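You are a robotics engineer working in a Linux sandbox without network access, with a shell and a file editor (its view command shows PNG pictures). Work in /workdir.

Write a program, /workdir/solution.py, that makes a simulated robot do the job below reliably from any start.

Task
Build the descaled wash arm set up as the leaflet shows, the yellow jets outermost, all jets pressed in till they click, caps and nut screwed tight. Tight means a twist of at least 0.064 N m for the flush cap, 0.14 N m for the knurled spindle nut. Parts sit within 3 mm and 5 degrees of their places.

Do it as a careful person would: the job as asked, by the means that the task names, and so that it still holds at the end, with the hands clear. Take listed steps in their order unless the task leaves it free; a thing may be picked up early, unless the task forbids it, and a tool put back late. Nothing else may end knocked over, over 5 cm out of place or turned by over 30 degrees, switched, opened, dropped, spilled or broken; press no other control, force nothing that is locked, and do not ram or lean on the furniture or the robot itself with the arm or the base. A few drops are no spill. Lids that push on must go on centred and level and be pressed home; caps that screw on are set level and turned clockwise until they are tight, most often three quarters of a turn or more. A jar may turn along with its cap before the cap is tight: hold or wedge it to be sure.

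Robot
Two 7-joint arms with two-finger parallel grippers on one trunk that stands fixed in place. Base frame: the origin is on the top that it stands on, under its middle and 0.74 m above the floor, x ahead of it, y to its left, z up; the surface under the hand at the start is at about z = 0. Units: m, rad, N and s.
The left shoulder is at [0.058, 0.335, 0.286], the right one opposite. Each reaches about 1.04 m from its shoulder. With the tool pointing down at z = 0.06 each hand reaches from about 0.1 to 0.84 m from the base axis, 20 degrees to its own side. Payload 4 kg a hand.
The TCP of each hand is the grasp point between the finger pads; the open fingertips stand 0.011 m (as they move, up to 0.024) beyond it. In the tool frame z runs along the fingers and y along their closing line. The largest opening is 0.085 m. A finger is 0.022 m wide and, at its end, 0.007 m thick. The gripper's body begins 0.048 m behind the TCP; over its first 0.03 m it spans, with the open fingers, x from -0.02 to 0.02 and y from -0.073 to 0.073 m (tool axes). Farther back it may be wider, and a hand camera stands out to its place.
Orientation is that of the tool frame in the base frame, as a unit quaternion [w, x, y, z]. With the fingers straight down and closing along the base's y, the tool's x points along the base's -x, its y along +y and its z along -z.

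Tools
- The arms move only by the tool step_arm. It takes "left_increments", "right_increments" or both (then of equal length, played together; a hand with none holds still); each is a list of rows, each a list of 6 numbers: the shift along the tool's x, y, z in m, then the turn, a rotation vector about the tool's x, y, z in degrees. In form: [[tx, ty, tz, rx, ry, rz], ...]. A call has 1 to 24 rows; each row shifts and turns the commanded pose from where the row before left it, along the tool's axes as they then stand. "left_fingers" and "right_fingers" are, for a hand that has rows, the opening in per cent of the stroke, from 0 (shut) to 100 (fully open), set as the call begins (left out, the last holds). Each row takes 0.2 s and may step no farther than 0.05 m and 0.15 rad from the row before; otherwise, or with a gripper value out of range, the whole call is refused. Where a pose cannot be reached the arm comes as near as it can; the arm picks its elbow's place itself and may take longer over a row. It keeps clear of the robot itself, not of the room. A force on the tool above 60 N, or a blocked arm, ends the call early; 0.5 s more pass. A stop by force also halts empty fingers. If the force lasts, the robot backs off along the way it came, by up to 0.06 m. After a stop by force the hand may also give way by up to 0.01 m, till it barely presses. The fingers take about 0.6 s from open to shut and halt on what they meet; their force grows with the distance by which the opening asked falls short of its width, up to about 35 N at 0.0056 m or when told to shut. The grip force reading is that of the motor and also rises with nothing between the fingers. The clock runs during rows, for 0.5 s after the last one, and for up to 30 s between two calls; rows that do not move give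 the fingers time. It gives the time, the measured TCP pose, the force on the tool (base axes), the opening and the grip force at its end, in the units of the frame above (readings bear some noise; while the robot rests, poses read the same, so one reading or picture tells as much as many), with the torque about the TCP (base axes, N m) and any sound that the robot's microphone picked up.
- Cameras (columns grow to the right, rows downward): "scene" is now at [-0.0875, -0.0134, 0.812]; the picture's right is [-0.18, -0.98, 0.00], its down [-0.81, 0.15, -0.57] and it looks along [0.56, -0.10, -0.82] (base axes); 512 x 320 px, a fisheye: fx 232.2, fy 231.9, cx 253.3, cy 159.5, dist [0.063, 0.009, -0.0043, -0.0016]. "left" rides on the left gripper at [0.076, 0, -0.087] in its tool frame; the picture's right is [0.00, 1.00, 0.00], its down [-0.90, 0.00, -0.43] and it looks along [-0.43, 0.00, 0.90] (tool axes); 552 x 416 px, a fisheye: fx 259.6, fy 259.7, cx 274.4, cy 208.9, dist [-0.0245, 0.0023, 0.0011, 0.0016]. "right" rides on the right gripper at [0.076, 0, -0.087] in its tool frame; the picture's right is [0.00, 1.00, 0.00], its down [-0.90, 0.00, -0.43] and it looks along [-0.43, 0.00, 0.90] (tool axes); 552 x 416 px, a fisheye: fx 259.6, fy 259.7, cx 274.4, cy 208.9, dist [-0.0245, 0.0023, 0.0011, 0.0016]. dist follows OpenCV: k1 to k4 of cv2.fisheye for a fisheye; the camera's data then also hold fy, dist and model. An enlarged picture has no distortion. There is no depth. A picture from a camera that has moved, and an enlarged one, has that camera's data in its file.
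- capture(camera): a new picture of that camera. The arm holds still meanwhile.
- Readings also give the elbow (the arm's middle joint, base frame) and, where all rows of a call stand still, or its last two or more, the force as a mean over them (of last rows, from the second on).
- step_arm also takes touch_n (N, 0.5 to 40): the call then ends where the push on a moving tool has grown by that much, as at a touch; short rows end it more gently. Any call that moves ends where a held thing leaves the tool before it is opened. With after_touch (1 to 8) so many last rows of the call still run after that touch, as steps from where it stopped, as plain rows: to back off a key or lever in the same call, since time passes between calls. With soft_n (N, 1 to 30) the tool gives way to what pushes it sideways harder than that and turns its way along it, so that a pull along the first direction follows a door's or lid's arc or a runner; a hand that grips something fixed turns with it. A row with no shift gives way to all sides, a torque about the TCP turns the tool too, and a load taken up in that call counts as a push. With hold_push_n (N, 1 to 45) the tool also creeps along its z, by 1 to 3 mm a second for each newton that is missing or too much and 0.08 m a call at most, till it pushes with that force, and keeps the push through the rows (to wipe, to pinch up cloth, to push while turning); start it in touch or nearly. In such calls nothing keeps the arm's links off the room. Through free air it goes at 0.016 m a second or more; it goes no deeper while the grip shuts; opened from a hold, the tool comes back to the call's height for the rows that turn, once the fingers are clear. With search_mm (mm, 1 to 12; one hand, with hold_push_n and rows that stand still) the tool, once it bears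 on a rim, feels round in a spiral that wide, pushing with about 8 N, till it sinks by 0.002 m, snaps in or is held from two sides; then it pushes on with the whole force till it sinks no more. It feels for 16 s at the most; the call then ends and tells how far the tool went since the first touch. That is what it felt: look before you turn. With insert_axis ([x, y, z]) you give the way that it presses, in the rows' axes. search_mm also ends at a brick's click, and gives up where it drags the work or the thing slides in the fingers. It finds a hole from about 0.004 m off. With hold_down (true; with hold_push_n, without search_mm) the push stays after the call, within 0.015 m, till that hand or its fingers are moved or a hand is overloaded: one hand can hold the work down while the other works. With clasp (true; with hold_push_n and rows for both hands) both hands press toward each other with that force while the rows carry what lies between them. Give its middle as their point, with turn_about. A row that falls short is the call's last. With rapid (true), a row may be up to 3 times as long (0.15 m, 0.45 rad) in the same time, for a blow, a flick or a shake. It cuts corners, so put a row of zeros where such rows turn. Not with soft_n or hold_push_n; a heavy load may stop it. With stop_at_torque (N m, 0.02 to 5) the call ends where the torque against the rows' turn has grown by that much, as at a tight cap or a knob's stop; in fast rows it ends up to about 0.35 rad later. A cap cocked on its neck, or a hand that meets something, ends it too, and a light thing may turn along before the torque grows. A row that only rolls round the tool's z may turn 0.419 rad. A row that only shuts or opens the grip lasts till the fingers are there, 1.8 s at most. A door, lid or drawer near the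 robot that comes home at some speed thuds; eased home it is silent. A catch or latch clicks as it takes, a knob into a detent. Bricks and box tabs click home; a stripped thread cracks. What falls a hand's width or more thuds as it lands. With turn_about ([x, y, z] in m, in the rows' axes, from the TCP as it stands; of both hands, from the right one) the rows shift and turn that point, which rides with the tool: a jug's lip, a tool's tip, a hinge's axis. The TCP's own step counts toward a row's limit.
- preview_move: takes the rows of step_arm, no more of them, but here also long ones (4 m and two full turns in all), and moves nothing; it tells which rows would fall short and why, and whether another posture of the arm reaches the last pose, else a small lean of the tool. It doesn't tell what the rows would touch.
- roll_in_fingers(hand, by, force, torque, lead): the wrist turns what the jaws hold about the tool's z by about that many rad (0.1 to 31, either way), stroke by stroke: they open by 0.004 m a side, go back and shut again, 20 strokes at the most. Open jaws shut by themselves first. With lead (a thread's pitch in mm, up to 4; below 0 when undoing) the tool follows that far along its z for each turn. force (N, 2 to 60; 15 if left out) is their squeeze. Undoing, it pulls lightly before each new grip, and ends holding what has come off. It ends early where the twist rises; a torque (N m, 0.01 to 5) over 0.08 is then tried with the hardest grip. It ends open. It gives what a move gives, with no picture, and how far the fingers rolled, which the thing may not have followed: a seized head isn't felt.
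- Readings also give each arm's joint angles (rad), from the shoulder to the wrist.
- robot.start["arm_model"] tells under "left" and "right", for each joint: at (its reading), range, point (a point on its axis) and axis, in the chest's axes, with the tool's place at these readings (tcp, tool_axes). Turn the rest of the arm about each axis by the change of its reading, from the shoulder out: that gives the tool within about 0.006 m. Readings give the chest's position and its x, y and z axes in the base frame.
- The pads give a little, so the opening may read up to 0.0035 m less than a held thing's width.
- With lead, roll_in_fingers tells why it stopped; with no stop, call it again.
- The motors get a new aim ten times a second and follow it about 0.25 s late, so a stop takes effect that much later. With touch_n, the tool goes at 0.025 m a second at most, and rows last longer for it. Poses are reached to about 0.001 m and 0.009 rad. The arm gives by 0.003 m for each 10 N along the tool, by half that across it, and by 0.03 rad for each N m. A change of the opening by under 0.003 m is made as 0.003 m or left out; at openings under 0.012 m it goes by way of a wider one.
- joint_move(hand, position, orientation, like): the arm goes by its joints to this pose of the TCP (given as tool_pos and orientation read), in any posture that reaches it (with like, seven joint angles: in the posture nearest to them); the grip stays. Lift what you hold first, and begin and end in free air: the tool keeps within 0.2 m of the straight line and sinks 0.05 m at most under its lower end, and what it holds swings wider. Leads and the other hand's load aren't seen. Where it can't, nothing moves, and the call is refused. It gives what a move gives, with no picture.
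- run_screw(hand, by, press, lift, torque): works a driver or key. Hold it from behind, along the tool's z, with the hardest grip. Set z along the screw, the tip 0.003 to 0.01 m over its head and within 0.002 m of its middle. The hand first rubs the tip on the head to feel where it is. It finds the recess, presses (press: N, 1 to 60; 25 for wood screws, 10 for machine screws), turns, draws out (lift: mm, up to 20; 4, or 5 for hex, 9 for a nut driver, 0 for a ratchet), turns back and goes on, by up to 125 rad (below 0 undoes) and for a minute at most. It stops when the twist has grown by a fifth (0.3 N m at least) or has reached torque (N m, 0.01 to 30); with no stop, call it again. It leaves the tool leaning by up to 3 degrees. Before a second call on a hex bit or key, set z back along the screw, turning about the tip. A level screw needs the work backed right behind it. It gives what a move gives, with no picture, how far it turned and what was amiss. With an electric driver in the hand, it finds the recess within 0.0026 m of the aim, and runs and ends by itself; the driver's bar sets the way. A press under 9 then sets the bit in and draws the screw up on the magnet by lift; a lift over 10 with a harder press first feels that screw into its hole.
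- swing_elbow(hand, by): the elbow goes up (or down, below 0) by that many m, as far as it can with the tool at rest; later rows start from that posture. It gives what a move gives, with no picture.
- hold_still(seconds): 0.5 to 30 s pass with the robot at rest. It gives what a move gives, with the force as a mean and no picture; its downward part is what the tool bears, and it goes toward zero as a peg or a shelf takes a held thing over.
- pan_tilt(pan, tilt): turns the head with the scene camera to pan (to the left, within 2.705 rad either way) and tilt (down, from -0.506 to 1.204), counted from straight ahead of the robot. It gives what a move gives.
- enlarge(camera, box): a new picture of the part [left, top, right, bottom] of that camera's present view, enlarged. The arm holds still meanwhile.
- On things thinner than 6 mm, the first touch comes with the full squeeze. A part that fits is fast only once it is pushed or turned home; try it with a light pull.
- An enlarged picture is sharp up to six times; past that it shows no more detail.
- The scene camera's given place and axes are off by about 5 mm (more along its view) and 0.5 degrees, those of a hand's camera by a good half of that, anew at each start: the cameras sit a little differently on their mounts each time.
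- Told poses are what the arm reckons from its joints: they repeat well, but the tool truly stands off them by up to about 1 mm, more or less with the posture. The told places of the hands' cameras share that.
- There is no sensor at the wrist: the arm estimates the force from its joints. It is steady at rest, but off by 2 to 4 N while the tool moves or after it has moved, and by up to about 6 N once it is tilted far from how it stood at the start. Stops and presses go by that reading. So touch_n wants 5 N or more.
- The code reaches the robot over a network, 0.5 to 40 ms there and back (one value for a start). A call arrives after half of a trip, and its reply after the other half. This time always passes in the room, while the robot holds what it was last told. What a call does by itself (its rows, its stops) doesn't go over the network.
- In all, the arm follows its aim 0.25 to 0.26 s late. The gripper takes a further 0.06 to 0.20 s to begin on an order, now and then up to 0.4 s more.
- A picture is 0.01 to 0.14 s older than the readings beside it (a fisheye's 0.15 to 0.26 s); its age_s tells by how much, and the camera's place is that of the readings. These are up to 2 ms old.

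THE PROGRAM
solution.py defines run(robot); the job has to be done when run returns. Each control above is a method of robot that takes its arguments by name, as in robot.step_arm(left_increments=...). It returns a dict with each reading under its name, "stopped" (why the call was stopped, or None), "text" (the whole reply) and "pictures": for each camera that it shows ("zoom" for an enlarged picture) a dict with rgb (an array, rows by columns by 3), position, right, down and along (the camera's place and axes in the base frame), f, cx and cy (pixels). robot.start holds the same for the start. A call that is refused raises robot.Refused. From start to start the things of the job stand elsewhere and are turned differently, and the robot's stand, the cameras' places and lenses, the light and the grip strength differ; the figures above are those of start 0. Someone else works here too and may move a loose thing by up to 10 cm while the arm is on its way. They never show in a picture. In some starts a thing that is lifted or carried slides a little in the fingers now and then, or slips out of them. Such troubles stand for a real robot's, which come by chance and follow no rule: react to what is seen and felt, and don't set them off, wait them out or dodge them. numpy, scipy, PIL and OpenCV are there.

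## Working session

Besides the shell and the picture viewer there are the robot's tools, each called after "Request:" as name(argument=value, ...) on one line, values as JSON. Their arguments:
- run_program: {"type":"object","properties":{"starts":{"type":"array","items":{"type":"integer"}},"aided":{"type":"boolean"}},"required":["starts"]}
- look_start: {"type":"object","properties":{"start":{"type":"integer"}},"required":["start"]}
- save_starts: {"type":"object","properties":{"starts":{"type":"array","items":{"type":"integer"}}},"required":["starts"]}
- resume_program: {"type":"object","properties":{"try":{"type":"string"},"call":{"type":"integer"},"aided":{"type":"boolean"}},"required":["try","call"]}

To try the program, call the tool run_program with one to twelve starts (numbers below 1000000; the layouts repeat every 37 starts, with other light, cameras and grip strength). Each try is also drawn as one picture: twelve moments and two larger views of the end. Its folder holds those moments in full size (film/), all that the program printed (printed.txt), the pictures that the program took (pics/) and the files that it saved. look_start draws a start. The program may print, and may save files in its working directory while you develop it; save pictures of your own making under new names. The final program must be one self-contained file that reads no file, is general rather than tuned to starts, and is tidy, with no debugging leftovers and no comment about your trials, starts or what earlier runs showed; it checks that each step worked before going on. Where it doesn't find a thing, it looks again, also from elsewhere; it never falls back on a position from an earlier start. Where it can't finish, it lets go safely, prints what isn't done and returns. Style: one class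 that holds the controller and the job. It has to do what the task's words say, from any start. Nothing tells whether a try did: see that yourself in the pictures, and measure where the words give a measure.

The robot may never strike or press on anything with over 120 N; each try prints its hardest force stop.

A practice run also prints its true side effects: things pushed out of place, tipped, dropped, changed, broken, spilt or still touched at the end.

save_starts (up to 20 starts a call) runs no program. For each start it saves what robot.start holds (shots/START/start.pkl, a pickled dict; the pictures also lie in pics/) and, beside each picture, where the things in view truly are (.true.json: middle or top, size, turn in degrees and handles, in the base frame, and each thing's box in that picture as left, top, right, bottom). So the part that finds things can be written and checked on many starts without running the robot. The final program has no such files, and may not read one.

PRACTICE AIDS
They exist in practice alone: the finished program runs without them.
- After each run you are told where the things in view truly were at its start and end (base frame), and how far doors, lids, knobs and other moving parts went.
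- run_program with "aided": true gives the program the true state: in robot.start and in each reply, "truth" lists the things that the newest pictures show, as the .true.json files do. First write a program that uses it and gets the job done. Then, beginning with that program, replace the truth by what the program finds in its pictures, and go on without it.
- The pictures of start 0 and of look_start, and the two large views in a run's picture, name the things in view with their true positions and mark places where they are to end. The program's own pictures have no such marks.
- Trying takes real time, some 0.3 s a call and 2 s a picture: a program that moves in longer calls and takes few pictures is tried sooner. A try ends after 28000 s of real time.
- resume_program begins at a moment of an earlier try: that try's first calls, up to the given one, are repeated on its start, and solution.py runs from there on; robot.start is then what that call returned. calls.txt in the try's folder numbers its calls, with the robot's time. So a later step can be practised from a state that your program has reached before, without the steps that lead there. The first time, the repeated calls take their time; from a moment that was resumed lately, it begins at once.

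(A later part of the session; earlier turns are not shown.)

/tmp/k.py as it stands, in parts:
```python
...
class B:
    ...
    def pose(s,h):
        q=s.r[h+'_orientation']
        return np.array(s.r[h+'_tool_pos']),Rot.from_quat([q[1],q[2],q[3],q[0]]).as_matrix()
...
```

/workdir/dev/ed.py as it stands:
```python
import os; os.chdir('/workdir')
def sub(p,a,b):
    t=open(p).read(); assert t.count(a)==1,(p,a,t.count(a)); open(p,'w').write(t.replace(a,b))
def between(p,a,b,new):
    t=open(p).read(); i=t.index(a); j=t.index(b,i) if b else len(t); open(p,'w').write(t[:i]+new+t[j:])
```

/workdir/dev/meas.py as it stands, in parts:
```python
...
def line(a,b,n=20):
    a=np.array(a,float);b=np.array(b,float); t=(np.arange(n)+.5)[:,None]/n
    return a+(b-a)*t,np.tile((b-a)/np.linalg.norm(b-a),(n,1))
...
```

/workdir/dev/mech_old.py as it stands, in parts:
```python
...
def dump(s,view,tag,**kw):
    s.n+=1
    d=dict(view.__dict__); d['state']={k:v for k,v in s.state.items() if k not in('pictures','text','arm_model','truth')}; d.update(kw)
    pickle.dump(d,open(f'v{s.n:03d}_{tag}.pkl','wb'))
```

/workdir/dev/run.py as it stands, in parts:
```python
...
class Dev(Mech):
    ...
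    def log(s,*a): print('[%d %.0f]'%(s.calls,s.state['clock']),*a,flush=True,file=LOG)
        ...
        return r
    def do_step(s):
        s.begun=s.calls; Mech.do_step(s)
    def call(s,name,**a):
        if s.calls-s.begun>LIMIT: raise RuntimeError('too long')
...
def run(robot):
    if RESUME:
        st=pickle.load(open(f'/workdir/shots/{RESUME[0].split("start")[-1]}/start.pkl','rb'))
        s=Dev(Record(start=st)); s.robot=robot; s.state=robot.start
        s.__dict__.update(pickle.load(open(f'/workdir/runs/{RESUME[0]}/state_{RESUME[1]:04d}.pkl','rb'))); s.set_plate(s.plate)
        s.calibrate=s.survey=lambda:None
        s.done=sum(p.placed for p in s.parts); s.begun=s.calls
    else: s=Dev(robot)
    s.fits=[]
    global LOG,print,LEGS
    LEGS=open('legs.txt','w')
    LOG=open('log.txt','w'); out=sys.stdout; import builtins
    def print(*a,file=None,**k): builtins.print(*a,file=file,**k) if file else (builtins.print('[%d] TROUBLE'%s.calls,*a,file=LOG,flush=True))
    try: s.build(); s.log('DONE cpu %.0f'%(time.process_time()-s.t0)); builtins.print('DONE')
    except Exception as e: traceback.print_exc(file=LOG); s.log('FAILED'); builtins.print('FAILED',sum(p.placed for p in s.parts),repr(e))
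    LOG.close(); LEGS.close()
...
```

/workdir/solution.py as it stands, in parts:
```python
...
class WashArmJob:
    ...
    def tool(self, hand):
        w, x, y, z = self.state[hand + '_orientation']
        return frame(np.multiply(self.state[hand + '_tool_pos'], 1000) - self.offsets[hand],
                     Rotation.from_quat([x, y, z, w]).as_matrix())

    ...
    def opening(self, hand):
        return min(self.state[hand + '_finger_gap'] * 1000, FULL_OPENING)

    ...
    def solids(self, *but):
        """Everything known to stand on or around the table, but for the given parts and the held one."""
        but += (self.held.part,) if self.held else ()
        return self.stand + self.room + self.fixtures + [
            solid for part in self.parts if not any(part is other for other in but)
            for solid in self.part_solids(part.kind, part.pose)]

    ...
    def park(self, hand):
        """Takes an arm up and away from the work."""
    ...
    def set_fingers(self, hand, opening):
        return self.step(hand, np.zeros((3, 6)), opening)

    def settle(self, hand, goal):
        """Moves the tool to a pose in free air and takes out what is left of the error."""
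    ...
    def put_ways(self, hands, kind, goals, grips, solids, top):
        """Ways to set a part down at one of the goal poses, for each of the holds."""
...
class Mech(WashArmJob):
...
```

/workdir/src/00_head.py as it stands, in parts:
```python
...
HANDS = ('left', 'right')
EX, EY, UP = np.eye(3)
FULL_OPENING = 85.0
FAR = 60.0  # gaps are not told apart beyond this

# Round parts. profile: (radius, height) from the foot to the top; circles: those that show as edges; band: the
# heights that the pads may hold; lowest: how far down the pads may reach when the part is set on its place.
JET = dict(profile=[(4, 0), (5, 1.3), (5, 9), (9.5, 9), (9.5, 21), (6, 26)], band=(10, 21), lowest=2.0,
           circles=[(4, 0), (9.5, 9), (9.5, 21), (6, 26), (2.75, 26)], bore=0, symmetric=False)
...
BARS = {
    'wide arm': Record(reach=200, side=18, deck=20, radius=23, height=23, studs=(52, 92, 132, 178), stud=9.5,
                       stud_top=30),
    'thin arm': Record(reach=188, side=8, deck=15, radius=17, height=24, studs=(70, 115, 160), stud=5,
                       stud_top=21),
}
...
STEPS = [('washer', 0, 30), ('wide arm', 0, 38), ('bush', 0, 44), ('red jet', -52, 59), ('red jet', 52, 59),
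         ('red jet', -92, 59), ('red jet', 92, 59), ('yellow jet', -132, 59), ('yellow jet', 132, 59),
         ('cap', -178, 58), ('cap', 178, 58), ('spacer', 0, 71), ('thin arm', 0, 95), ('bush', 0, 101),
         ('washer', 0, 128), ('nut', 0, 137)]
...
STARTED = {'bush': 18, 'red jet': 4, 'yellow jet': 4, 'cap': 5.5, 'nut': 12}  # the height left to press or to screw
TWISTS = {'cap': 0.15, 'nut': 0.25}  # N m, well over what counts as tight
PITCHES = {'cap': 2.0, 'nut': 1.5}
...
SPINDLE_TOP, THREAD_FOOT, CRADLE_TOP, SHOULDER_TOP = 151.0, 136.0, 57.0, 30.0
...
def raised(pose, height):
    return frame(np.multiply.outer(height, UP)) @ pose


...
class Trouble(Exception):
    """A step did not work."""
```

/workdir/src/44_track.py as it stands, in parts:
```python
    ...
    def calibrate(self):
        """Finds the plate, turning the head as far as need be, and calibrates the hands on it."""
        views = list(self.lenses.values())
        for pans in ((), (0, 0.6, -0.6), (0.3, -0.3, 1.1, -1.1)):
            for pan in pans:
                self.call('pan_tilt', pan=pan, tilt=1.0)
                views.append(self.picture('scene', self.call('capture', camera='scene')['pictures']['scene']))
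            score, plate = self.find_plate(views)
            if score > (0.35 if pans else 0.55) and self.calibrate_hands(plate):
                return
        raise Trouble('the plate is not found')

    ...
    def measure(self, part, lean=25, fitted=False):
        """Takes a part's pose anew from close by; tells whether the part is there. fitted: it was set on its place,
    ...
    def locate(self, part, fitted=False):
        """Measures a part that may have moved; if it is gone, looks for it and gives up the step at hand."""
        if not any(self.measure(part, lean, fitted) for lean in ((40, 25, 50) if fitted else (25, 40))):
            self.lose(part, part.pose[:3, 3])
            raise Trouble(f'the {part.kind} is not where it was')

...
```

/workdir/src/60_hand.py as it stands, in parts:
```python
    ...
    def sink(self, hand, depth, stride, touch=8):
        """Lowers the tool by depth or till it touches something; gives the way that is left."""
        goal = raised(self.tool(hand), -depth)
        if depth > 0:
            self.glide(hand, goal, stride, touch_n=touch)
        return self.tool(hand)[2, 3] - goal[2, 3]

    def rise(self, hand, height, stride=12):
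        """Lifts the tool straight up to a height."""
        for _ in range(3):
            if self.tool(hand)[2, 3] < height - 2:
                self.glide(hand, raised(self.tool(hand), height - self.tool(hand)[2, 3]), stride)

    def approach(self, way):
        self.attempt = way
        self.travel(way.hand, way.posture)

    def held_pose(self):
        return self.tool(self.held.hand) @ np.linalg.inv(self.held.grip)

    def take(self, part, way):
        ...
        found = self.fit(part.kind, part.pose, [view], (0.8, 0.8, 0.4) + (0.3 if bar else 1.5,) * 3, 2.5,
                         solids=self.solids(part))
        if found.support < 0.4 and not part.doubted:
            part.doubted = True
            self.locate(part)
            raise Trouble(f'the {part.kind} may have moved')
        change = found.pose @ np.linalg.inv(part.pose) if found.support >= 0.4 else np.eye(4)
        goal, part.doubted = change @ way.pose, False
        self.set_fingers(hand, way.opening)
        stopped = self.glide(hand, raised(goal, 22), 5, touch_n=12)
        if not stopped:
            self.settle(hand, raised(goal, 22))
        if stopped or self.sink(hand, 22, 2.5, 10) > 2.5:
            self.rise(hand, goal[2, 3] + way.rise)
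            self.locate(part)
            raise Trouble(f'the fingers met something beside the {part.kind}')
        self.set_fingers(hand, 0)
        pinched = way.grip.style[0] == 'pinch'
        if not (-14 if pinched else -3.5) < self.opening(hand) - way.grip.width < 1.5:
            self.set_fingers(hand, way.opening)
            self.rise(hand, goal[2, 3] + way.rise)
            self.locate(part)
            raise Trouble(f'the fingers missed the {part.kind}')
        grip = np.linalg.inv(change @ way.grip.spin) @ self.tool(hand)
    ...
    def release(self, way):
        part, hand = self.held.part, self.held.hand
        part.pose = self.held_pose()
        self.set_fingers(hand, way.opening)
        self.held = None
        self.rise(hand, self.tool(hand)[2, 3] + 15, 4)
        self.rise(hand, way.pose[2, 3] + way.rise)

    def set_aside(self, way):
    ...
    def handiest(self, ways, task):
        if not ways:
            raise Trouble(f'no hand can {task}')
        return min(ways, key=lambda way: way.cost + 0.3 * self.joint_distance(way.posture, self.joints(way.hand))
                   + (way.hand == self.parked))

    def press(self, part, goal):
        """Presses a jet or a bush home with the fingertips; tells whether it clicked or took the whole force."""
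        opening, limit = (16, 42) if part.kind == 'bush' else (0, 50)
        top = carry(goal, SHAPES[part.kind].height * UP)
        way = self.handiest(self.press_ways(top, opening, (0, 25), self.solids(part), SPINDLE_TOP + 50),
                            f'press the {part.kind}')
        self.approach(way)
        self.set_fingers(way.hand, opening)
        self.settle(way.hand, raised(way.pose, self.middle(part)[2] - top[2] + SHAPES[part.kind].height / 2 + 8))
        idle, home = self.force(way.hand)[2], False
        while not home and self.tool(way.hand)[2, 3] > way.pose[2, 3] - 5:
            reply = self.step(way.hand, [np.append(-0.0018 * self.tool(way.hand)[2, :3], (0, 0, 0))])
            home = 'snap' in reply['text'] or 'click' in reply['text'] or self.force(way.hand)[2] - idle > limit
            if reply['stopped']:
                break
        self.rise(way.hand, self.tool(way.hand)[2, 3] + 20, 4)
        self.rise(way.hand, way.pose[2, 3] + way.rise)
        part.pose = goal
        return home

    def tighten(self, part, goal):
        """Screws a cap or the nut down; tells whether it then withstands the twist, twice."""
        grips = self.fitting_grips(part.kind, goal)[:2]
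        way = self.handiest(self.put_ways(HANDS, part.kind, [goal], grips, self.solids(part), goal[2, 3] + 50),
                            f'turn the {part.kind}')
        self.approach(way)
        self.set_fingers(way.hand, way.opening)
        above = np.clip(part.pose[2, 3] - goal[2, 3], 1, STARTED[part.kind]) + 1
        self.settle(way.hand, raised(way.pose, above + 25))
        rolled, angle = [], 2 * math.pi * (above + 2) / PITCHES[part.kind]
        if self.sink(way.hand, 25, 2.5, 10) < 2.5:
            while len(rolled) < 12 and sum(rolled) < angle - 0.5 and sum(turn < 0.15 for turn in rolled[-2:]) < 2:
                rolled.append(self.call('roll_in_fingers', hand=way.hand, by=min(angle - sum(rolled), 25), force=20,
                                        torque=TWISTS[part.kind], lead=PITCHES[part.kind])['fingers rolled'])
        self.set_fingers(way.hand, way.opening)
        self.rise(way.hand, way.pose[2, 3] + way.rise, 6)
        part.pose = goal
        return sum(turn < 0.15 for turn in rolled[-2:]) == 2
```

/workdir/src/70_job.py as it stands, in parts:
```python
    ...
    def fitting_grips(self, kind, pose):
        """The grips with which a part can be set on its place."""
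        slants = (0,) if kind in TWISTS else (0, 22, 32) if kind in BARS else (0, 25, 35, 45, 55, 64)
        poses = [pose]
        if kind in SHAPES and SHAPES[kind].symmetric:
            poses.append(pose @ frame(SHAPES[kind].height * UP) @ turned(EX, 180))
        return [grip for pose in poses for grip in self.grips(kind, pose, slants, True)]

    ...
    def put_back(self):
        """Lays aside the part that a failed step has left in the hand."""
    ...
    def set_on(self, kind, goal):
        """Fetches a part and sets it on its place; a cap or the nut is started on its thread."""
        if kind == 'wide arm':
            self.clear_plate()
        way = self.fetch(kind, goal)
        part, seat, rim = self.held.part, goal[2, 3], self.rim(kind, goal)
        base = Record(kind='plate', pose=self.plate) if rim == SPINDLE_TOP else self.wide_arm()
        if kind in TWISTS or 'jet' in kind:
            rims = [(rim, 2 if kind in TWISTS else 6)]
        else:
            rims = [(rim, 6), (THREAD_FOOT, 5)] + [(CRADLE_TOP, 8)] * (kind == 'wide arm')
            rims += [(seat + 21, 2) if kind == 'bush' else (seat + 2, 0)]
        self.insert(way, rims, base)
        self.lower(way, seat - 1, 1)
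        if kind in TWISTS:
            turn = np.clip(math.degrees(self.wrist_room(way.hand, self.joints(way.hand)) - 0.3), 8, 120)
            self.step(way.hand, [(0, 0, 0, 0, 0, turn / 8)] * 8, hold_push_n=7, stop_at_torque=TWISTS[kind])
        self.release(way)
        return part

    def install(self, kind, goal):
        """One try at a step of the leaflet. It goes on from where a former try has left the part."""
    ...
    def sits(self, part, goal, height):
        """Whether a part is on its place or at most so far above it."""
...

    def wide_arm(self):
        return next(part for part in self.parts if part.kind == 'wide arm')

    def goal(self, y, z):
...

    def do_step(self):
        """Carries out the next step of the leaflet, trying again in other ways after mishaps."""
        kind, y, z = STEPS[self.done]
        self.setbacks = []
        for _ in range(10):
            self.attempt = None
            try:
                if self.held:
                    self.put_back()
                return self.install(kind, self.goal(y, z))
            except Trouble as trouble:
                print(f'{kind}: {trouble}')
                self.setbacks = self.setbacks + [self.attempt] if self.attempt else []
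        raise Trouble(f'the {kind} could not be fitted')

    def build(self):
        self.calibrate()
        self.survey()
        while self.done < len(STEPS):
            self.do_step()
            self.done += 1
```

```bash
cd /workdir; cat > /tmp/e.py <<'E'
from ed import *
sub('src/44_track.py',"(0.35 if pans else 0.55)","(0.7 if pans else 1.0)")
between('src/60_hand.py','    def tighten(',None,'''    def straddle(self, part, goal, grips, above):
        """Brings open fingers down round a part that sits so far above its place; gives the way."""
        way = self.handiest(self.put_ways(HANDS, part.kind, [goal], grips, self.solids(part), goal[2, 3] + 50),
                            f'turn the {part.kind}')
        self.approach(way)
        self.set_fingers(way.hand, way.opening)
        self.settle(way.hand, raised(way.pose, above + 25))
        if self.sink(way.hand, 25, 2.5, 10) > 2.5:
            self.withdraw(way)
            self.locate(part, fitted=True)
            raise Trouble(f'the fingers met something beside the {part.kind}')
        return way

    def tighten(self, part, goal):
        """Screws a cap or the nut down; tells whether it then withstands the twist, twice."""
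        above = np.clip(part.pose[2, 3] - goal[2, 3], 1, STARTED[part.kind]) + 1
        way = self.straddle(part, goal, self.fitting_grips(part.kind, goal)[:2], above)
        rolled, angle, tight = [], 2 * math.pi * (above + 2) / PITCHES[part.kind], False
        while not tight and len(rolled) < 12 and sum(rolled) < angle - 0.5:
            reply = self.call('roll_in_fingers', hand=way.hand, by=min(angle - sum(rolled), 25), force=20,
                              torque=TWISTS[part.kind], lead=PITCHES[part.kind])
            rolled.append(reply['fingers rolled'])
            tight = len(rolled) > 1 and max(rolled[-2:]) < 0.15
        self.withdraw(way)
        part.pose = goal
        return tight

    def swing_back(self, part, goal):
        """Turns a wash arm into line by closing the fingers over its place."""
        grips = [Record(hold=grip.hold, width=60) for grip in self.fitting_grips(part.kind, goal)]
        way = self.straddle(part, goal, grips, 1)
        self.set_fingers(way.hand, 2 * BARS[part.kind].side)
        self.withdraw(way)

''')
sub('src/60_hand.py','''    def held_pose(self):''','''    def withdraw(self, way):
        """Opens the fingers and goes back up."""
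        self.set_fingers(way.hand, way.opening)
        self.rise(way.hand, self.tool(way.hand)[2, 3] + 15, 4)
        self.rise(way.hand, way.pose[2, 3] + way.rise)

    def held_pose(self):''')
sub('src/60_hand.py','''            self.rise(hand, goal[2, 3] + way.rise)
            self.locate(part)
            raise Trouble(f'the fingers met''','''            self.withdraw(way)
            self.locate(part)
            raise Trouble(f'the fingers met''')
sub('src/60_hand.py','''            self.set_fingers(hand, way.opening)
            self.rise(hand, goal[2, 3] + way.rise)
''','''            self.withdraw(way)
''')
sub('src/60_hand.py','''        part, hand = self.held.part, self.held.hand
        part.pose = self.held_pose()
        self.set_fingers(hand, way.opening)
        self.held = None
        self.rise(hand, self.tool(hand)[2, 3] + 15, 4)
        self.rise(hand, way.pose[2, 3] + way.rise)
''','''        self.held.part.pose, self.held = self.held_pose(), None
        self.withdraw(way)
''')
sub('src/60_hand.py','''        self.rise(way.hand, self.tool(way.hand)[2, 3] + 20, 4)
        self.rise(way.hand, way.pose[2, 3] + way.rise)
        part.pose = goal
''','''        self.rise(way.hand, self.tool(way.hand)[2, 3] + 20, 4)
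        self.rise(way.hand, way.pose[2, 3] + way.rise)
        part.pose = goal
''')
sub('src/70_job.py','''    def wide_arm(self):
        return next(part for part in self.parts if part.kind == 'wide arm')
''','''    def part(self, kind):
        return next(part for part in self.parts if part.kind == kind)
''')
sub('src/70_job.py',"self.wide_arm()","self.part('wide arm')")
between('src/70_job.py','    def do_step(',None,'''    def check_thin_arm(self):
        """The thin arm turns freely: makes sure that it has stayed in line."""
        part, goal = self.part('thin arm'), self.goal(*next(place for kind, *place in STEPS if kind == 'thin arm'))
        if not (self.measure(part, 40) and self.sits(part, goal, 2.5)):
            part.pose = goal
            self.swing_back(part, goal)
            raise Trouble('the thin arm was not seen in line')

    def persevere(self, task, tries, action):
        """Carries out an action, trying again in other ways after mishaps."""
        self.setbacks = []
        for _ in range(tries):
            self.attempt = None
            try:
                self.free_hands()
                return action()
            except (Trouble, self.robot.Refused) as trouble:
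                print(f'{task}: {trouble}')
                self.setbacks = self.setbacks + [self.attempt] if self.attempt else []
        raise Trouble(f'{task} does not work')

    def free_hands(self):
        """Leaves nothing in the fingers, and both hands above the work."""
        if self.held:
            self.put_back()
        for hand in HANDS:
            self.rise(hand, SPINDLE_TOP + 20)

    def let_go(self):
        """Lowers what may still be held till it touches, opens the fingers and takes both arms away."""
        if self.held:
            self.lower_away()
        for hand in HANDS:
            self.rise(hand, SPINDLE_TOP + 50)
            self.park(hand)

    def run(self):
        try:
            self.persevere('finding the plate', 2, self.calibrate)
            self.persevere('finding the parts', 2, self.survey)
            for kind, y, z in STEPS:
                self.persevere(f'fitting the {kind}', 10, lambda: self.install(kind, self.goal(y, z)))
                self.done += 1
            self.persevere('lining up the thin arm', 4, self.check_thin_arm)
            print('The wash arm set is built.')
        except Trouble as trouble:
            left = ', '.join(kind for kind, _, _ in STEPS[self.done:])
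            print(f'Not done: {trouble}.' + f' Still to be fitted: {left}.' * bool(left))
        finally:
            self.let_go()


def run(robot):
    WashArmJob(robot).run()
''')
sub('src/70_job.py','''        """Lowers what may still be held till it touches, opens the fingers and takes both arms away."""
        if self.held:
            self.lower_away()
''','''        """Lowers what may still be held till it touches, opens the fingers and takes both arms away."""
        if self.held:
            hand = self.held.hand
            self.sink(hand, self.held_pose()[2, 3], 4)
            self.set_fingers(hand, self.opening(hand) + 10)
            self.held = None
''')
# head tidy
between('src/00_head.py','# Round parts. profile','HUES =','''

def round_shape(profile, circles, band, lowest, bore=0.0, symmetric=False):
    """A round part. profile: (radius, height) from the foot to the top; circles: those that show as edges; band: the
    heights that the pads may hold; lowest: how far down the pads may reach when the part is set on its place."""
    around = np.array([(math.cos(turn), math.sin(turn), 0) for turn in np.arange(16) * math.pi / 8])
    radii, heights = np.transpose(profile)
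    core = [0.75 * np.interp(z, heights, radii) * around[::2] + z * UP for z in np.linspace(2, heights[-1] - 2, 4)]
    return Record(profile=profile, circles=circles, band=band, lowest=lowest, bore=bore, symmetric=symmetric,
                  radius=radii.max(), height=heights[-1], core=np.vstack(core),
                  rings=np.array([radius * around + z * UP for radius, z in profile]))


JET = round_shape([(4, 0), (5, 1.3), (5, 9), (9.5, 9), (9.5, 21), (6, 26)],
                  [(4, 0), (9.5, 9), (9.5, 21), (6, 26), (2.75, 26)], (10, 21), 2.0)
SHAPES = {
    'washer': round_shape([(15.9, 0), (15.9, 8)], [(15.9, 0.2), (15.9, 7.9), (6.45, 0.5), (6.45, 7.5)],
                          (0.5, 7.5), 1.3, bore=6.7, symmetric=True),
    'spacer': round_shape([(15.9, 0), (15.9, 24)], [(15.9, 0.2), (15.9, 23.9), (6.5, 0.7), (6.5, 23.3)],
                          (6, 23.5), 4.0, bore=6.8, symmetric=True),
    'bush': round_shape([(9.55, 0), (9.7, 18), (14.95, 18), (14.95, 27)],
                        [(9.55, 0.2), (14.95, 18.1), (14.95, 26.9), (6.7, 1.2), (6.7, 25.8)],
                        (18, 26.5), 19.0, bore=7.1),
    'cap': round_shape([(14.1, 0), (14.1, 16), (12, 18)], [(14.1, 0.3), (14.1, 16), (12, 18), (8.5, 0)], (3, 16), 3.0),
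    'nut': round_shape([(15.9, 0), (15.9, 20), (5, 22)], [(15.9, 0.5), (15.9, 20), (5.5, 0)], (3, 19), 3.0),
    'red jet': JET,
    'yellow jet': JET,
}
''')
sub('src/00_head.py',"gaps are not told apart beyond this\n\n\n\n","gaps are not told apart beyond this\n\n\n")
sub('dev/run.py','''    def do_step(s):
        s.begun=s.calls; Mech.do_step(s)
''','''    def persevere(s,task,*a):
        s.begun=s.calls
        if s.skip>0: s.skip-=1; return
        Mech.persevere(s,task,*a)
    skip=0
    def let_go(s):
        s.begun=s.calls; Mech.let_go(s)
    def check_thin_arm(s):
        s.log('=== FINAL'); pickle.dump({k:v for k,v in s.__dict__.items() if k in('mounts','offsets','plate','fixtures','parts','parked','n','calls','done')},open(f'state_{s.calls:04d}.pkl','wb'))
        Mech.check_thin_arm(s)
''')
sub('dev/run.py','''        s.calibrate=s.survey=lambda:None
        s.done=sum(p.placed for p in s.parts); s.begun=s.calls
''','''        s.skip=2+sum(p.placed for p in s.parts); s.done=0; s.begun=s.calls
        if 'HOOK' in globals(): s.hook=HOOK
''')
sub('dev/run.py',"""    try: s.build(); s.log('DONE cpu %.0f'%(time.process_time()-s.t0)); builtins.print('DONE')
""","""    try:
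        if 'HOOK' in globals(): HOOK(s)
        s.run(); w='DONE' if s.done==16 else 'FAILED %d'%s.done; s.log(w,'cpu %.0f'%(time.process_time()-s.t0)); builtins.print(w)
""")
sub('dev/run.py',"        if 'HOOK' in globals(): s.hook=HOOK\n","")
E
./pp /tmp/e.py; ./mk; python3 dev/build.py; awk 'length>120{print FILENAME":"FNR": "length}' src/*.py; python3 -m pyflakes solution.py 2>&1 | head; ./mk
```

```text
src/00_head.py:268: 123
src/41_look.py:39: 123
src/42_fit.py:55: 121
src/42_fit.py:128: 121
src/44_track.py:33: 122
src/44_track.py:91: 121
src/50_plan.py:183: 121
src/70_job.py:68: 122
python3.13: No module named pyflakes
```

```bash
cd /workdir; ls; ls src dev; wc -l src/*; cat mk; cat pp; df -h . | tail -1
```

```text
__pycache__
dev
mk
pics
pp
runs
shots
solution.py
src
start0
dev:
base.py
build.py
cal.pkl
cal.py
d1.py
e1.py
ed.py
kin0.py
legs.py
m1.py
m2.py
m3.py
meas.py
mech.py
mech_old.py
mont.py
off.py
ortho.py
plates.pkl
run.py
truth.py

src:
00_head.py
10_kin.py
20_world.py
30_move.py
40_pic.py
41_look.py
42_fit.py
43_find.py
44_track.py
50_plan.py
60_hand.py
70_job.py
   288 src/00_head.py
   115 src/10_kin.py
   120 src/20_world.py
   149 src/30_move.py
    94 src/40_pic.py
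    62 src/41_look.py
   142 src/42_fit.py
   156 src/43_find.py
   125 src/44_track.py
   186 src/50_plan.py
   245 src/60_hand.py
   251 src/70_job.py
  1933 total
#!/bin/bash
# ./mk [run call]  builds the dev program, optionally for a resume
cd /workdir; python3 dev/build.py mech.py run.py
if [ -n "$1" ]; then echo "RESUME=('$1',$2)" >> solution.py; fi
python3 -m py_compile solution.py
#!/bin/bash
OMP_NUM_THREADS=1 OPENBLAS_NUM_THREADS=1 PYTHONPATH=$PYTHONPATH:/workdir/dev exec python3 "$@"
/dev/vda        252G  8.3G   73G  11% /
```

```bash
cd /workdir; cat src/00_head*; cat src/10_kin*
```

```text
"""Builds the wash arm set on its spindle, in the order of the leaflet.

Lengths are in mm and poses are 4 x 4 matrices in the base frame. A part's frame has its origin in
the middle of its foot and z along its axis; a wash arm's y runs along its bar. The plate's frame
stands on the table under the spindle, with y along the plate and x toward the leaflet.
"""
import itertools
import math
from types import SimpleNamespace as Record

import cv2
import numpy as np
from scipy.optimize import least_squares
from scipy.sparse.csgraph import dijkstra
from scipy.spatial.transform import Rotation

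HANDS = ('left', 'right')
EX, EY, UP = np.eye(3)
FULL_OPENING = 85.0
FAR = 60.0  # gaps are not told apart beyond this


def round_shape(profile, circles, band, lowest, bore=0.0, symmetric=False):
    """A round part. profile: (radius, height) from the foot to the top; circles: those that show as edges; band: the
    heights that the pads may hold; lowest: how far down the pads may reach when the part is set on its place."""
    around = np.array([(math.cos(turn), math.sin(turn), 0) for turn in np.arange(16) * math.pi / 8])
    radii, heights = np.transpose(profile)
    core = [0.75 * np.interp(z, heights, radii) * around[::2] + z * UP for z in np.linspace(2, heights[-1] - 2, 4)]
    return Record(profile=profile, circles=circles, band=band, lowest=lowest, bore=bore, symmetric=symmetric,
                  radius=radii.max(), height=heights[-1], core=np.vstack(core),
                  rings=np.array([radius * around + z * UP for radius, z in profile]))


JET = round_shape([(4, 0), (5, 1.3), (5, 9), (9.5, 9), (9.5, 21), (6, 26)],
                  [(4, 0), (9.5, 9), (9.5, 21), (6, 26), (2.75, 26)], (10, 21), 2.0)
SHAPES = {
    'washer': round_shape([(15.9, 0), (15.9, 8)], [(15.9, 0.2), (15.9, 7.9), (6.45, 0.5), (6.45, 7.5)],
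                          (0.5, 7.5), 1.3, bore=6.7, symmetric=True),
    'spacer': round_shape([(15.9, 0), (15.9, 24)], [(15.9, 0.2), (15.9, 23.9), (6.5, 0.7), (6.5, 23.3)],
                          (6, 23.5), 4.0, bore=6.8, symmetric=True),
    'bush': round_shape([(9.55, 0), (9.7, 18), (14.95, 18), (14.95, 27)],
                        [(9.55, 0.2), (14.95, 18.1), (14.95, 26.9), (6.7, 1.2), (6.7, 25.8)],
                        (18, 26.5), 19.0, bore=7.1),
    'cap': round_shape([(14.1, 0), (14.1, 16), (12, 18)], [(14.1, 0.3), (14.1, 16), (12, 18), (8.5, 0)], (3, 16), 3.0),
    'nut': round_shape([(15.9, 0), (15.9, 20), (5, 22)], [(15.9, 0.5), (15.9, 20), (5.5, 0)], (3, 19), 3.0),
    'red jet': JET,
    'yellow jet': JET,
}
HUES = {'red jet': 'red', 'yellow jet': 'yellow', 'bush': 'yellow', 'spacer': 'green', 'board': 'blue'}

# Wash arms: half length, half width and height of the bar, radius and height of the hub, and the
# studs (ports or nozzles) with their places along the bar, radius and top.
BARS = {
    'wide arm': Record(reach=200, side=18, deck=20, radius=23, height=23, studs=(52, 92, 132, 178), stud=9.5,
                       stud_top=30),
    'thin arm': Record(reach=188, side=8, deck=15, radius=17, height=24, studs=(70, 115, 160), stud=5,
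                       stud_top=21),
}
# The blue boards: the stretch of the plate's y in which each is sought, its half length and width, its blocks as
# x and y ranges and top, and its posts as x, y, radius and top.
BOARDS = [
    Record(zone=(-470, -140), size=(125, 62.5), blocks=[((-125, 125), (-62.5, 62.5), 8.5)],
           posts=[(x, y, 9, 19) for x in (-93, -31, 31) for y in (-30, 30)]),
    Record(zone=(140, 470), size=(125, 62.5), blocks=[((-125, 125), (-62.5, 62.5), 8.5)],
           posts=[(80, 32, 5.5, 24), (-80, -32, 5.5, 24)]),
    Record(zone=(-210, 210), size=(62, 110), posts=[],
           blocks=[((-60, 60), (-100, 100), 5), ((-65, 65), (90, 110), 14), ((-65, 65), (-110, -90), 14)]),
]
# The leaflet leans back from its lower edge. Its boldest print, as strokes from and to (up the sheet, along it).
LEAFLET_LEAN, LEAFLET_HEIGHT, LEAFLET_REACH = 29.0, 302.0, 211.0
LEAFLET_PRINT = [((40, -50), (40, -192)), ((60, -50), (60, -192)), ((58, 100), (23, -16)), ((288, 200), (288, 20)),
                 ((236, 197), (218, 134))]
# The leaflet's steps: the part, its place along the plate and the height of its foot.
STEPS = [('washer', 0, 30), ('wide arm', 0, 38), ('bush', 0, 44), ('red jet', -52, 59), ('red jet', 52, 59),
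         ('red jet', -92, 59), ('red jet', 92, 59), ('yellow jet', -132, 59), ('yellow jet', 132, 59),
         ('cap', -178, 58), ('cap', 178, 58), ('spacer', 0, 71), ('thin arm', 0, 95), ('bush', 0, 101),
         ('washer', 0, 128), ('nut', 0, 137)]
PRESSED = ('bush', 'red jet', 'yellow jet')
STARTED = {'bush': 18, 'red jet': 4, 'yellow jet': 4, 'cap': 5.5, 'nut': 12}  # the height left to press or to screw
TWISTS = {'cap': 0.15, 'nut': 0.25}  # N m, well over what counts as tight
PITCHES = {'cap': 2.0, 'nut': 1.5}
SWEEP = [(-70, -360), (210, -360), (210, -120), (-90, -120), (-90, 120), (210, 120), (210, 360), (-70, 360)]
OUTSKIRTS = [(-120, -640), (160, -640), (400, -520), (400, 380), (160, 500), (-120, 500), (-220, 0)]
LOOKALIKES = (('red jet',), ('yellow jet', 'bush'), ('spacer',), ('cap', 'washer', 'nut'))
HAND_OUTLINE = np.array([(0, 0, 0, 40), (0, 40, -55, 42), (0, -40, -55, 42), (0, 0, -110, 60), (75, 0, -105, 35),
                         (50, 0, -152, 52), (0, 0, -200, 52), (0, 0, -260, 52)])  # spheres in the tool frame
MAST = np.array([(0, 0, 90), (-160, 0, 735)])  # the pole that bears the scene camera
SPINDLE_TOP, THREAD_FOOT, CRADLE_TOP, SHOULDER_TOP = 151.0, 136.0, 57.0, 30.0
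ON_TABLE, ON_ARM = 13.0, 68.0  # heights of the middles of loose parts
LEFT_WALL, BACK_WALL, TABLE_EDGE = 595.0, 520.0, -300.0  # in the plate's frame


def unit(vector):
    vector = np.asarray(vector, float)
    return vector / np.maximum(np.linalg.norm(vector, axis=-1, keepdims=True), 1e-12)


def frame(origin=(0, 0, 0), axes=np.eye(3)):
    """Pose(s) from origin(s) and rotation(s)."""
    origin, axes = np.asarray(origin, float), np.asarray(axes, float)
    pose = np.zeros(np.broadcast_shapes(origin.shape[:-1], axes.shape[:-2]) + (4, 4))
    pose[..., :3, :3], pose[..., :3, 3], pose[..., 3, 3] = axes, origin, 1
    return pose


def turned(axis, degrees):
    """Pose(s) turned about an axis through the origin."""
    return frame(axes=Rotation.from_rotvec(np.multiply.outer(degrees, axis), degrees=True).as_matrix())


def raised(pose, height):
    return frame(np.multiply.outer(height, UP)) @ pose


def carry(pose, points):
    """Points given in a frame, in that frame's parent."""
    return np.asarray(points, float) @ np.swapaxes(pose[..., :3, :3], -1, -2) + (
        pose[:3, 3] if pose.ndim == 2 else pose[..., None, :3, 3])


def along(origin, axis):
    """Frame with z on the axis and x as far up as it can be."""
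    axis = unit(axis)
    side = unit(np.cross(axis, UP if abs(axis[2]) < 0.9999 else EX))
    return frame(origin, np.column_stack([np.cross(side, axis), side, axis]))


def table_grid(pose, x, y, pitch, height):
    """Level grid of points in a frame; rows run along its x, columns along its y."""
    return carry(pose, np.stack(np.meshgrid(np.arange(*x, pitch), np.arange(*y, pitch), [height], indexing='ij'),
                                axis=-1)[:, :, 0])


def angle_between(first, second):
    return np.degrees(np.arccos(np.clip(np.sum(unit(first) * unit(second), axis=-1), -1, 1)))


def block(pose, x, y, z, rounding=0.0):
    """Solid that spans the given (from, to) ranges in a frame, with rounded upright edges."""
    spans = np.sort([x, y, z]).astype(float)
    centre, half = carry(pose, spans.mean(axis=1)), np.ptp(spans, axis=1) / 2
    extent = np.abs(pose[:3, :3]) @ half
    return Record(centre=centre, axes=pose[:3, :3], half=half - (rounding, rounding, 0), rounding=rounding,
                  low=centre - extent, high=centre + extent)


def post(pose, x, y, radius, z):
    return block(pose, (x - radius, x + radius), (y - radius, y + radius), z, radius)


def solid_distance(solid, points):
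    x, y, z = (np.abs((points - solid.centre) @ solid.axes) - solid.half).T
    flat = np.hypot(np.maximum(x, 0), np.maximum(y, 0)) + np.minimum(np.maximum(x, y), 0) - solid.rounding
    return np.hypot(np.maximum(flat, 0), np.maximum(z, 0)) + np.minimum(np.maximum(flat, z), 0)


def sphere_gaps(centres, radii, solids, far=FAR):
    """Gap from each sphere to the nearest solid."""
    points, radii = centres.reshape(-1, 3), np.broadcast_to(radii, centres.shape[:-1]).ravel()
    gaps = np.full(len(points), far)
    if len(points):
        low, high = points.T - (radii + far), points.T + (radii + far)
        least, most = low.min(axis=1), high.max(axis=1)
        for solid in solids:
            if (least < solid.high).all() and (most > solid.low).all():
                near = np.flatnonzero(low[2] < solid.high[2])
                for k in (1, 0):
                    near = near[(low[k, near] < solid.high[k]) & (high[k, near] > solid.low[k])]
                gaps[near] = np.minimum(gaps[near], solid_distance(solid, points[near]) - radii[near])
    return gaps.reshape(centres.shape[:-1])


def segment_distance(points, start, end):
    run, offset = end - start, points - start
    share = np.clip(np.sum(offset * run, axis=-1) / np.maximum(np.sum(run * run, axis=-1), 1e-9), 0, 1)
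    return np.linalg.norm(offset - share[..., None] * run, axis=-1)


def fingertip(opening):
    """How far the fingertips stand beyond the TCP."""
    return math.sqrt(57.05 ** 2 - (opening / 2 - 5) ** 2) - 32.3


def hand_spheres(opening):
    """The fingers and the rest of the hand as spheres (x, y, z, radius) in the tool frame."""
    tip, face = fingertip(opening), opening / 2
    finger = [(x, face + 3.5, tip - z, 3.5) for x in (-7.5, -2.5, 2.5, 7.5) for z in (3.5, 9, 15, 22, 30)]
    finger += [(x, face + y, tip - 0.5, 0.5) for x in (-10.5, 0, 10.5) for y in (0.5, 6.5)]
    finger += [(0, face + 6.5, tip - z, 7) for z in (13, 21, 29)]
    finger += [(x, face + 12, tip - 7, 1) for x in (-6, 6)]
    side = [(x, y, z, 9) for x in (-12.5, 0, 12.5) for y, z in np.linspace((14, -75), (face + 8, tip - 44), 5)]
    side += [(0, y, z, 15) for y, z in np.linspace((face + 18, tip - 50), (51, -80), 3)]
    side += [(0, 34, -84, 17), (0, 14, -62, 16), (0, 26, -68, 16), (0, 14, -85, 22)]
    side += [(-47, 8, -91, 13), (-47, 8, -110, 13), (-30, 8, -91, 13), (62, 30, -152, 22), (24, 14, -112, 14),
             (-24, 14, -112, 14), (0, 27, -112, 14)]
    middle = [(0, 0, -62, 16), (28, 0, -112, 14), (80, 0, -98, 26), (55, 0, -118, 20), (62, 0, -152, 22),
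              (0, 0, -140, 44), (0, 0, -175, 50), (0, 0, -215, 52), (0, 0, -260, 54), (0, 0, -309, 62)]
    mirror = (1, -1, 1, 1)
    return np.vstack([finger, np.multiply(finger, mirror)]), np.vstack([side, np.multiply(side, mirror), middle])


def lathe(profile, circles, x=0, y=0, bore=0):
    """Round piece of a figure, with the circles that show on it; both as (radius, height)."""
    return Record(profile=np.array(profile, float), circles=circles, spot=np.array([x, y, 0.0]), bore=bore)


def figure(pitch, lathes, box=None, rounding=0.0):
    """What a thing looks like: round pieces and perhaps a box with rounded edges. Its circles are kept as points,
    pitch apart, each with the circle's direction there."""
    circles = []
    for piece in lathes:
        for radius, height in piece.circles:
            out = turned(UP, np.linspace(0, 360, 8 + round(6 * radius / pitch), endpoint=False))[:, :3, 0]
            circles.append(np.hstack([piece.spot + radius * out + height * UP, np.cross(UP, out)]))
    height = max(piece.profile[-1, 1] for piece in lathes)
    return Record(pitch=pitch, lathes=lathes, circles=np.vstack(circles), height=height, rounding=rounding,
                  box=box and np.array(box, float) + (rounding, -rounding))


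def strokes(start, end, pitch):
    """Points along a line, each with the line's direction."""
    count = max(1, round(np.linalg.norm(end - start) / pitch))
    return np.hstack([start + np.outer(np.arange(0.5, count) / count, end - start),
                      np.tile(unit(end - start), (count, 1))])


def outlines(thing, eye):
    """Yields the straight outlines of a figure, as seen from a place in its frame."""
    for piece in thing.lathes:
        x, y, z = eye - piece.spot
        for (lower, low), (upper, high) in zip(piece.profile, piece.profile[1:]):
            cos = (lower + (upper - lower) * (z - low) / (high - low)) / (math.hypot(x, y) + 1e-9) if high > low else 1
            for turn in math.atan2(y, x) + math.acos(cos) * np.array([-1, 1]) if abs(cos) < 1 else ():
                out = np.array([math.cos(turn), math.sin(turn), 0])
                yield strokes(piece.spot + lower * out + low * UP, piece.spot + upper * out + high * UP, thing.pitch)
    if thing.box is not None:
        middle = thing.box.mean(axis=1)
        for start, end in itertools.combinations(np.array(list(itertools.product(*thing.box))), 2):
            faces = np.sign((start + end) / 2 - middle)
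            if np.count_nonzero(faces) == 2 and np.sum((eye - start) * faces > 0) == 1:
                out = unit(np.cross(end - start, eye - start))
                out *= thing.rounding * np.sign(out @ faces)
                yield strokes(start + out, end + out, 2 * thing.pitch)


def visible(thing, points, eye):
    """Which points of a figure it does not itself hide from a place in its frame."""
    rays = points[:, None] + unit(eye - points)[:, None] * (1.8 * thing.height * np.linspace(0.09, 1, 16)[:, None] ** 2)
    inside = np.zeros(rays.shape[:2], bool)
    if thing.box is not None:
        inside |= ((rays > thing.box[:, 0]) & (rays < thing.box[:, 1])).all(axis=2)
    for piece in thing.lathes:
        radii, heights = piece.profile.T
        out = np.hypot(*(rays - piece.spot).T[:2]).T
        inside |= (out >= piece.bore) & (out < np.interp(rays[..., 2], heights, radii, 0, 0) - 0.03)
    return ~inside.any(axis=1)


def visible_edges(thing, eye):
    edges = np.vstack([thing.circles, *outlines(thing, eye)])
    edges = edges[visible(thing, edges[:, :3], eye)]
    return edges[:, :3], edges[:, 3:]


SIDES = list(itertools.product((-1, 1), repeat=2))
FIGURES = {kind: figure(1.5, [lathe(shape.profile, shape.circles, bore=shape.bore)]) for kind, shape in SHAPES.items()}
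FIGURES['plate'] = figure(
    2, [lathe([(22, 18), (14, 19), (14, 30), (6, 30), (6, 136), (5, 136), (5, 151)], [(22, 18), (14, 30.1), (3.9, 151.3)])]
    + [lathe([(0, 10)], [(4.9, 11.7)], 24 * x, 185 * y) for x, y in SIDES], ((-35, 35), (-200, 200), (0, 10)), 2)
FIGURES['wide arm'] = figure(
    2.5, [lathe([(22.8, 0), (22.8, 23)], [(22.8, 23), (10.5, 23)])]
    + [lathe([(9.3, 20), (9.3, 29.4)], [(9.3, 29.4), (5.3, 28.8)], y=side * y, bore=7)
       for side in (-1, 1) for y in (52, 92, 132)]
    + [lathe([(8.5, 20), (8.5, 29)], [(5.5, 29)], y=side * 178) for side in (-1, 1)],
    ((-18, 18), (-199.5, 199.5), (1, 19.5)), 3)
FIGURES['thin arm'] = figure(
    2.5, [lathe([(16.8, 0), (16.8, 23.6)], [(16.8, 23.6), (10.8, 23.6)])]
    + [lathe([(4.6, 17.8), (2, 23.8)], [(4.6, 18.8)], y=side * y) for side in (-1, 1) for y in (70, 115, 160)],
    ((-8, 8), (-187.5, 187.5), (2, 14)), 2)
TILTS = np.array([turned(UP, yaw) @ turned(EY, tilt) for tilt in range(0, 181, 15) for yaw in np.linspace(
    0, 360, max(1, round(24 * math.sin(math.radians(tilt)))), endpoint=False)])
CAMERA = frame((76, 0, -87)) @ turned(EY, -25.5) @ turned(UP, 90)  # a hand camera in the tool frame


class Trouble(Exception):
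    """A step did not work."""


class WashArmJob:
    def __init__(self, robot):
        self.robot, self.state = robot, robot.start
        self.random = np.random.default_rng(0)
        self.arms = {hand: self.arm_geometry(hand) for hand in HANDS}
        self.mounts = {camera: np.eye(4) for camera in HANDS + ('scene',)}
        self.offsets = {camera: np.zeros(3) for camera in self.mounts}  # how far told places are off
        self.plate = None
        self.stand = [block(np.eye(4), (-3000, 3000), (-3000, 3000), (-100, 0)), post(np.eye(4), 0, 0, 47, (0, 80)),
                      block(np.eye(4), (-115, 70), (-38, 38), (70, 120)), post(np.eye(4), -120, 0, 100, (720, 920)),
                      post(along(MAST[0], MAST[1] - MAST[0]), 0, 0, 25, (0, 670))]
        self.stand += [post(np.eye(4), *arm.base[:2], 50, (0, 200)) for arm in self.arms.values()]
        self.room, self.fixtures, self.parts = [], [], []
        self.held, self.parked = None, None
        self.done, self.attempt, self.setbacks = 0, None, []
        self.lenses = {camera: self.picture(camera, shot) for camera, shot in self.state['pictures'].items()}

    # ---- Readings and kinematics

    def call(self, name, **arguments):
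        reply = getattr(self.robot, name)(**arguments)
        if 'left_tool_pos' in reply:
            self.state = reply
        return reply

    def tool(self, hand):
        w, x, y, z = self.state[hand + '_orientation']
        return frame(np.multiply(self.state[hand + '_tool_pos'], 1000) - self.offsets[hand],
                     Rotation.from_quat([x, y, z, w]).as_matrix())

    def joints(self, hand):
        return np.array(self.state[hand + '_joint angles'])

    def opening(self, hand):
        return min(self.state[hand + '_finger_gap'] * 1000, FULL_OPENING)

    def force(self, hand):
        return np.array(self.state[hand + '_ft_force'])

    def arm_geometry(self, hand):
        """The arm with all joints at zero, where it stands straight up."""
        model = self.state['arm_model'][hand]
        points = 1000 * (np.vstack([model['point'], model['tcp']]) + self.state['chest position'])
        axes = unit(model['axis'])
        for k, angle in enumerate(model['at']):
            back = Rotation.from_rotvec(-angle * axes[k])
            points[k + 1:] = points[k] + back.apply(points[k + 1:] - points[k])
            axes[k:] = back.apply(axes[k:])
        return Record(base=points[0], links=np.diff(points, axis=0), signs=np.round(axes.sum(axis=1)),
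                      limits=np.array(model['range']), shoulder=np.append(points[0, :2], points[1, 2]),
                      lengths=np.diff(points[[1, 3, 5, 7], 2]))

    def chain(self, hand, postures):
        """Tool poses, joint places and joint axes for rows of joint angles."""
        arm, count = self.arms[hand], len(postures)
        x, y, z = np.tile(np.eye(3)[:, None], (1, count, 1))
        place, places, axes = np.tile(arm.base - self.offsets[hand], (count, 1)), [], []
        for k, link in enumerate(arm.links):
            angle = arm.signs[k] * postures[:, k, None]
            cos, sin = np.cos(angle), np.sin(angle)
            places.append(place)
            axes.append(arm.signs[k] * (y if k % 2 else z))
            if k % 2:
                z, x = cos * z + sin * x, cos * x - sin * z
            else:
                x, y = cos * x + sin * y, cos * y - sin * x
            place = place + x * link[0] + y * link[1] + z * link[2]
        return frame(place, np.stack([-x, -y, z], axis=-1)), np.stack(places, axis=1), np.stack(axes, axis=1)

    def follow(self, hand, postures, goals, rounds=4):
        """The least joint motion to nearby tool poses, and whether it gets there."""
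        for _ in range(rounds):
            poses, places, axes = self.chain(hand, postures)
            jacobian = np.concatenate([np.cross(axes, poses[:, None, :3, 3] - places) / 300, axes], axis=2)
            error = np.hstack([(goals[..., :3, 3] - poses[:, :3, 3]) / 300,
                               np.cross(poses[:, :3, :3], goals[..., :3, :3], axis=-2).sum(axis=2) / 2])
            normal = jacobian.transpose(0, 2, 1) @ jacobian + 1e-4 * np.eye(6)
            step = (jacobian @ np.linalg.solve(normal, error[..., None]))[..., 0]
            postures = postures + step / np.maximum(np.abs(step).max(axis=1, keepdims=True) / 0.4, 1)
        return postures, np.abs(error).max(axis=1) < 5e-3

    def rough_postures(self, hand, poses):
        """Joint angles all round the elbow's circle, for an arm without offsets, with each one's pose number."""
        arm = self.arms[hand]
        upper, fore, last = arm.lengths
        swivels = np.radians(np.arange(-105, 106, 15))
        line = poses[:, :3, 3] - last * poses[:, :3, 2] - arm.shoulder
        span = np.linalg.norm(line, axis=1)
        index = np.repeat(np.flatnonzero((span > 238) & (span < upper + fore - 4)), len(swivels))
        swivel, line, span = np.resize(swivels, len(index))[:, None], line[index], span[index, None]
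        ahead = line / span
        above = unit(UP - ahead * ahead[:, 2:])
        inner = (upper ** 2 - fore ** 2 + span ** 2) / (2 * span)
        elbow = ahead * inner + np.sqrt(upper ** 2 - inner ** 2) * (
            above * np.cos(swivel) + np.cross(ahead, above) * np.sin(swivel))
        first, second = unit(elbow), unit(line - elbow)
        hinge = unit(np.cross(first, second))
        shoulder = np.stack([np.cross(hinge, first), hinge, first], axis=2)
        wrist = np.stack([np.cross(hinge, second), hinge, second], axis=1) @ (poses[index, :3, :3] * (-1, -1, 1))

        def euler(turns):
            return [np.arctan2(turns[:, 1, 2], turns[:, 0, 2]), np.arccos(np.clip(turns[:, 2, 2], -1, 1)),
                    np.arctan2(turns[:, 2, 1], -turns[:, 2, 0])]
        angles = np.column_stack(euler(shoulder) + [np.radians(angle_between(first, second))] + euler(wrist))
        angles = np.vstack([angles, angles * (1, -1, 1, 1, 1, 1, 1) + (np.pi, 0, np.pi, 0, 0, 0, 0)])
        return (angles * arm.signs + np.pi) % (2 * np.pi) - np.pi, np.tile(index, 2)

    def slack(self, hand, postures):
        limits = self.arms[hand].limits
        return np.minimum(postures - limits[:, 0], limits[:, 1] - postures)

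    def wrist_room(self, hand, posture):
        """How many rad the wrist can still roll in the sense that tightens a screw."""
        return self.arms[hand].limits[6, 1] - self.arms[hand].signs[6] * posture[6]
```

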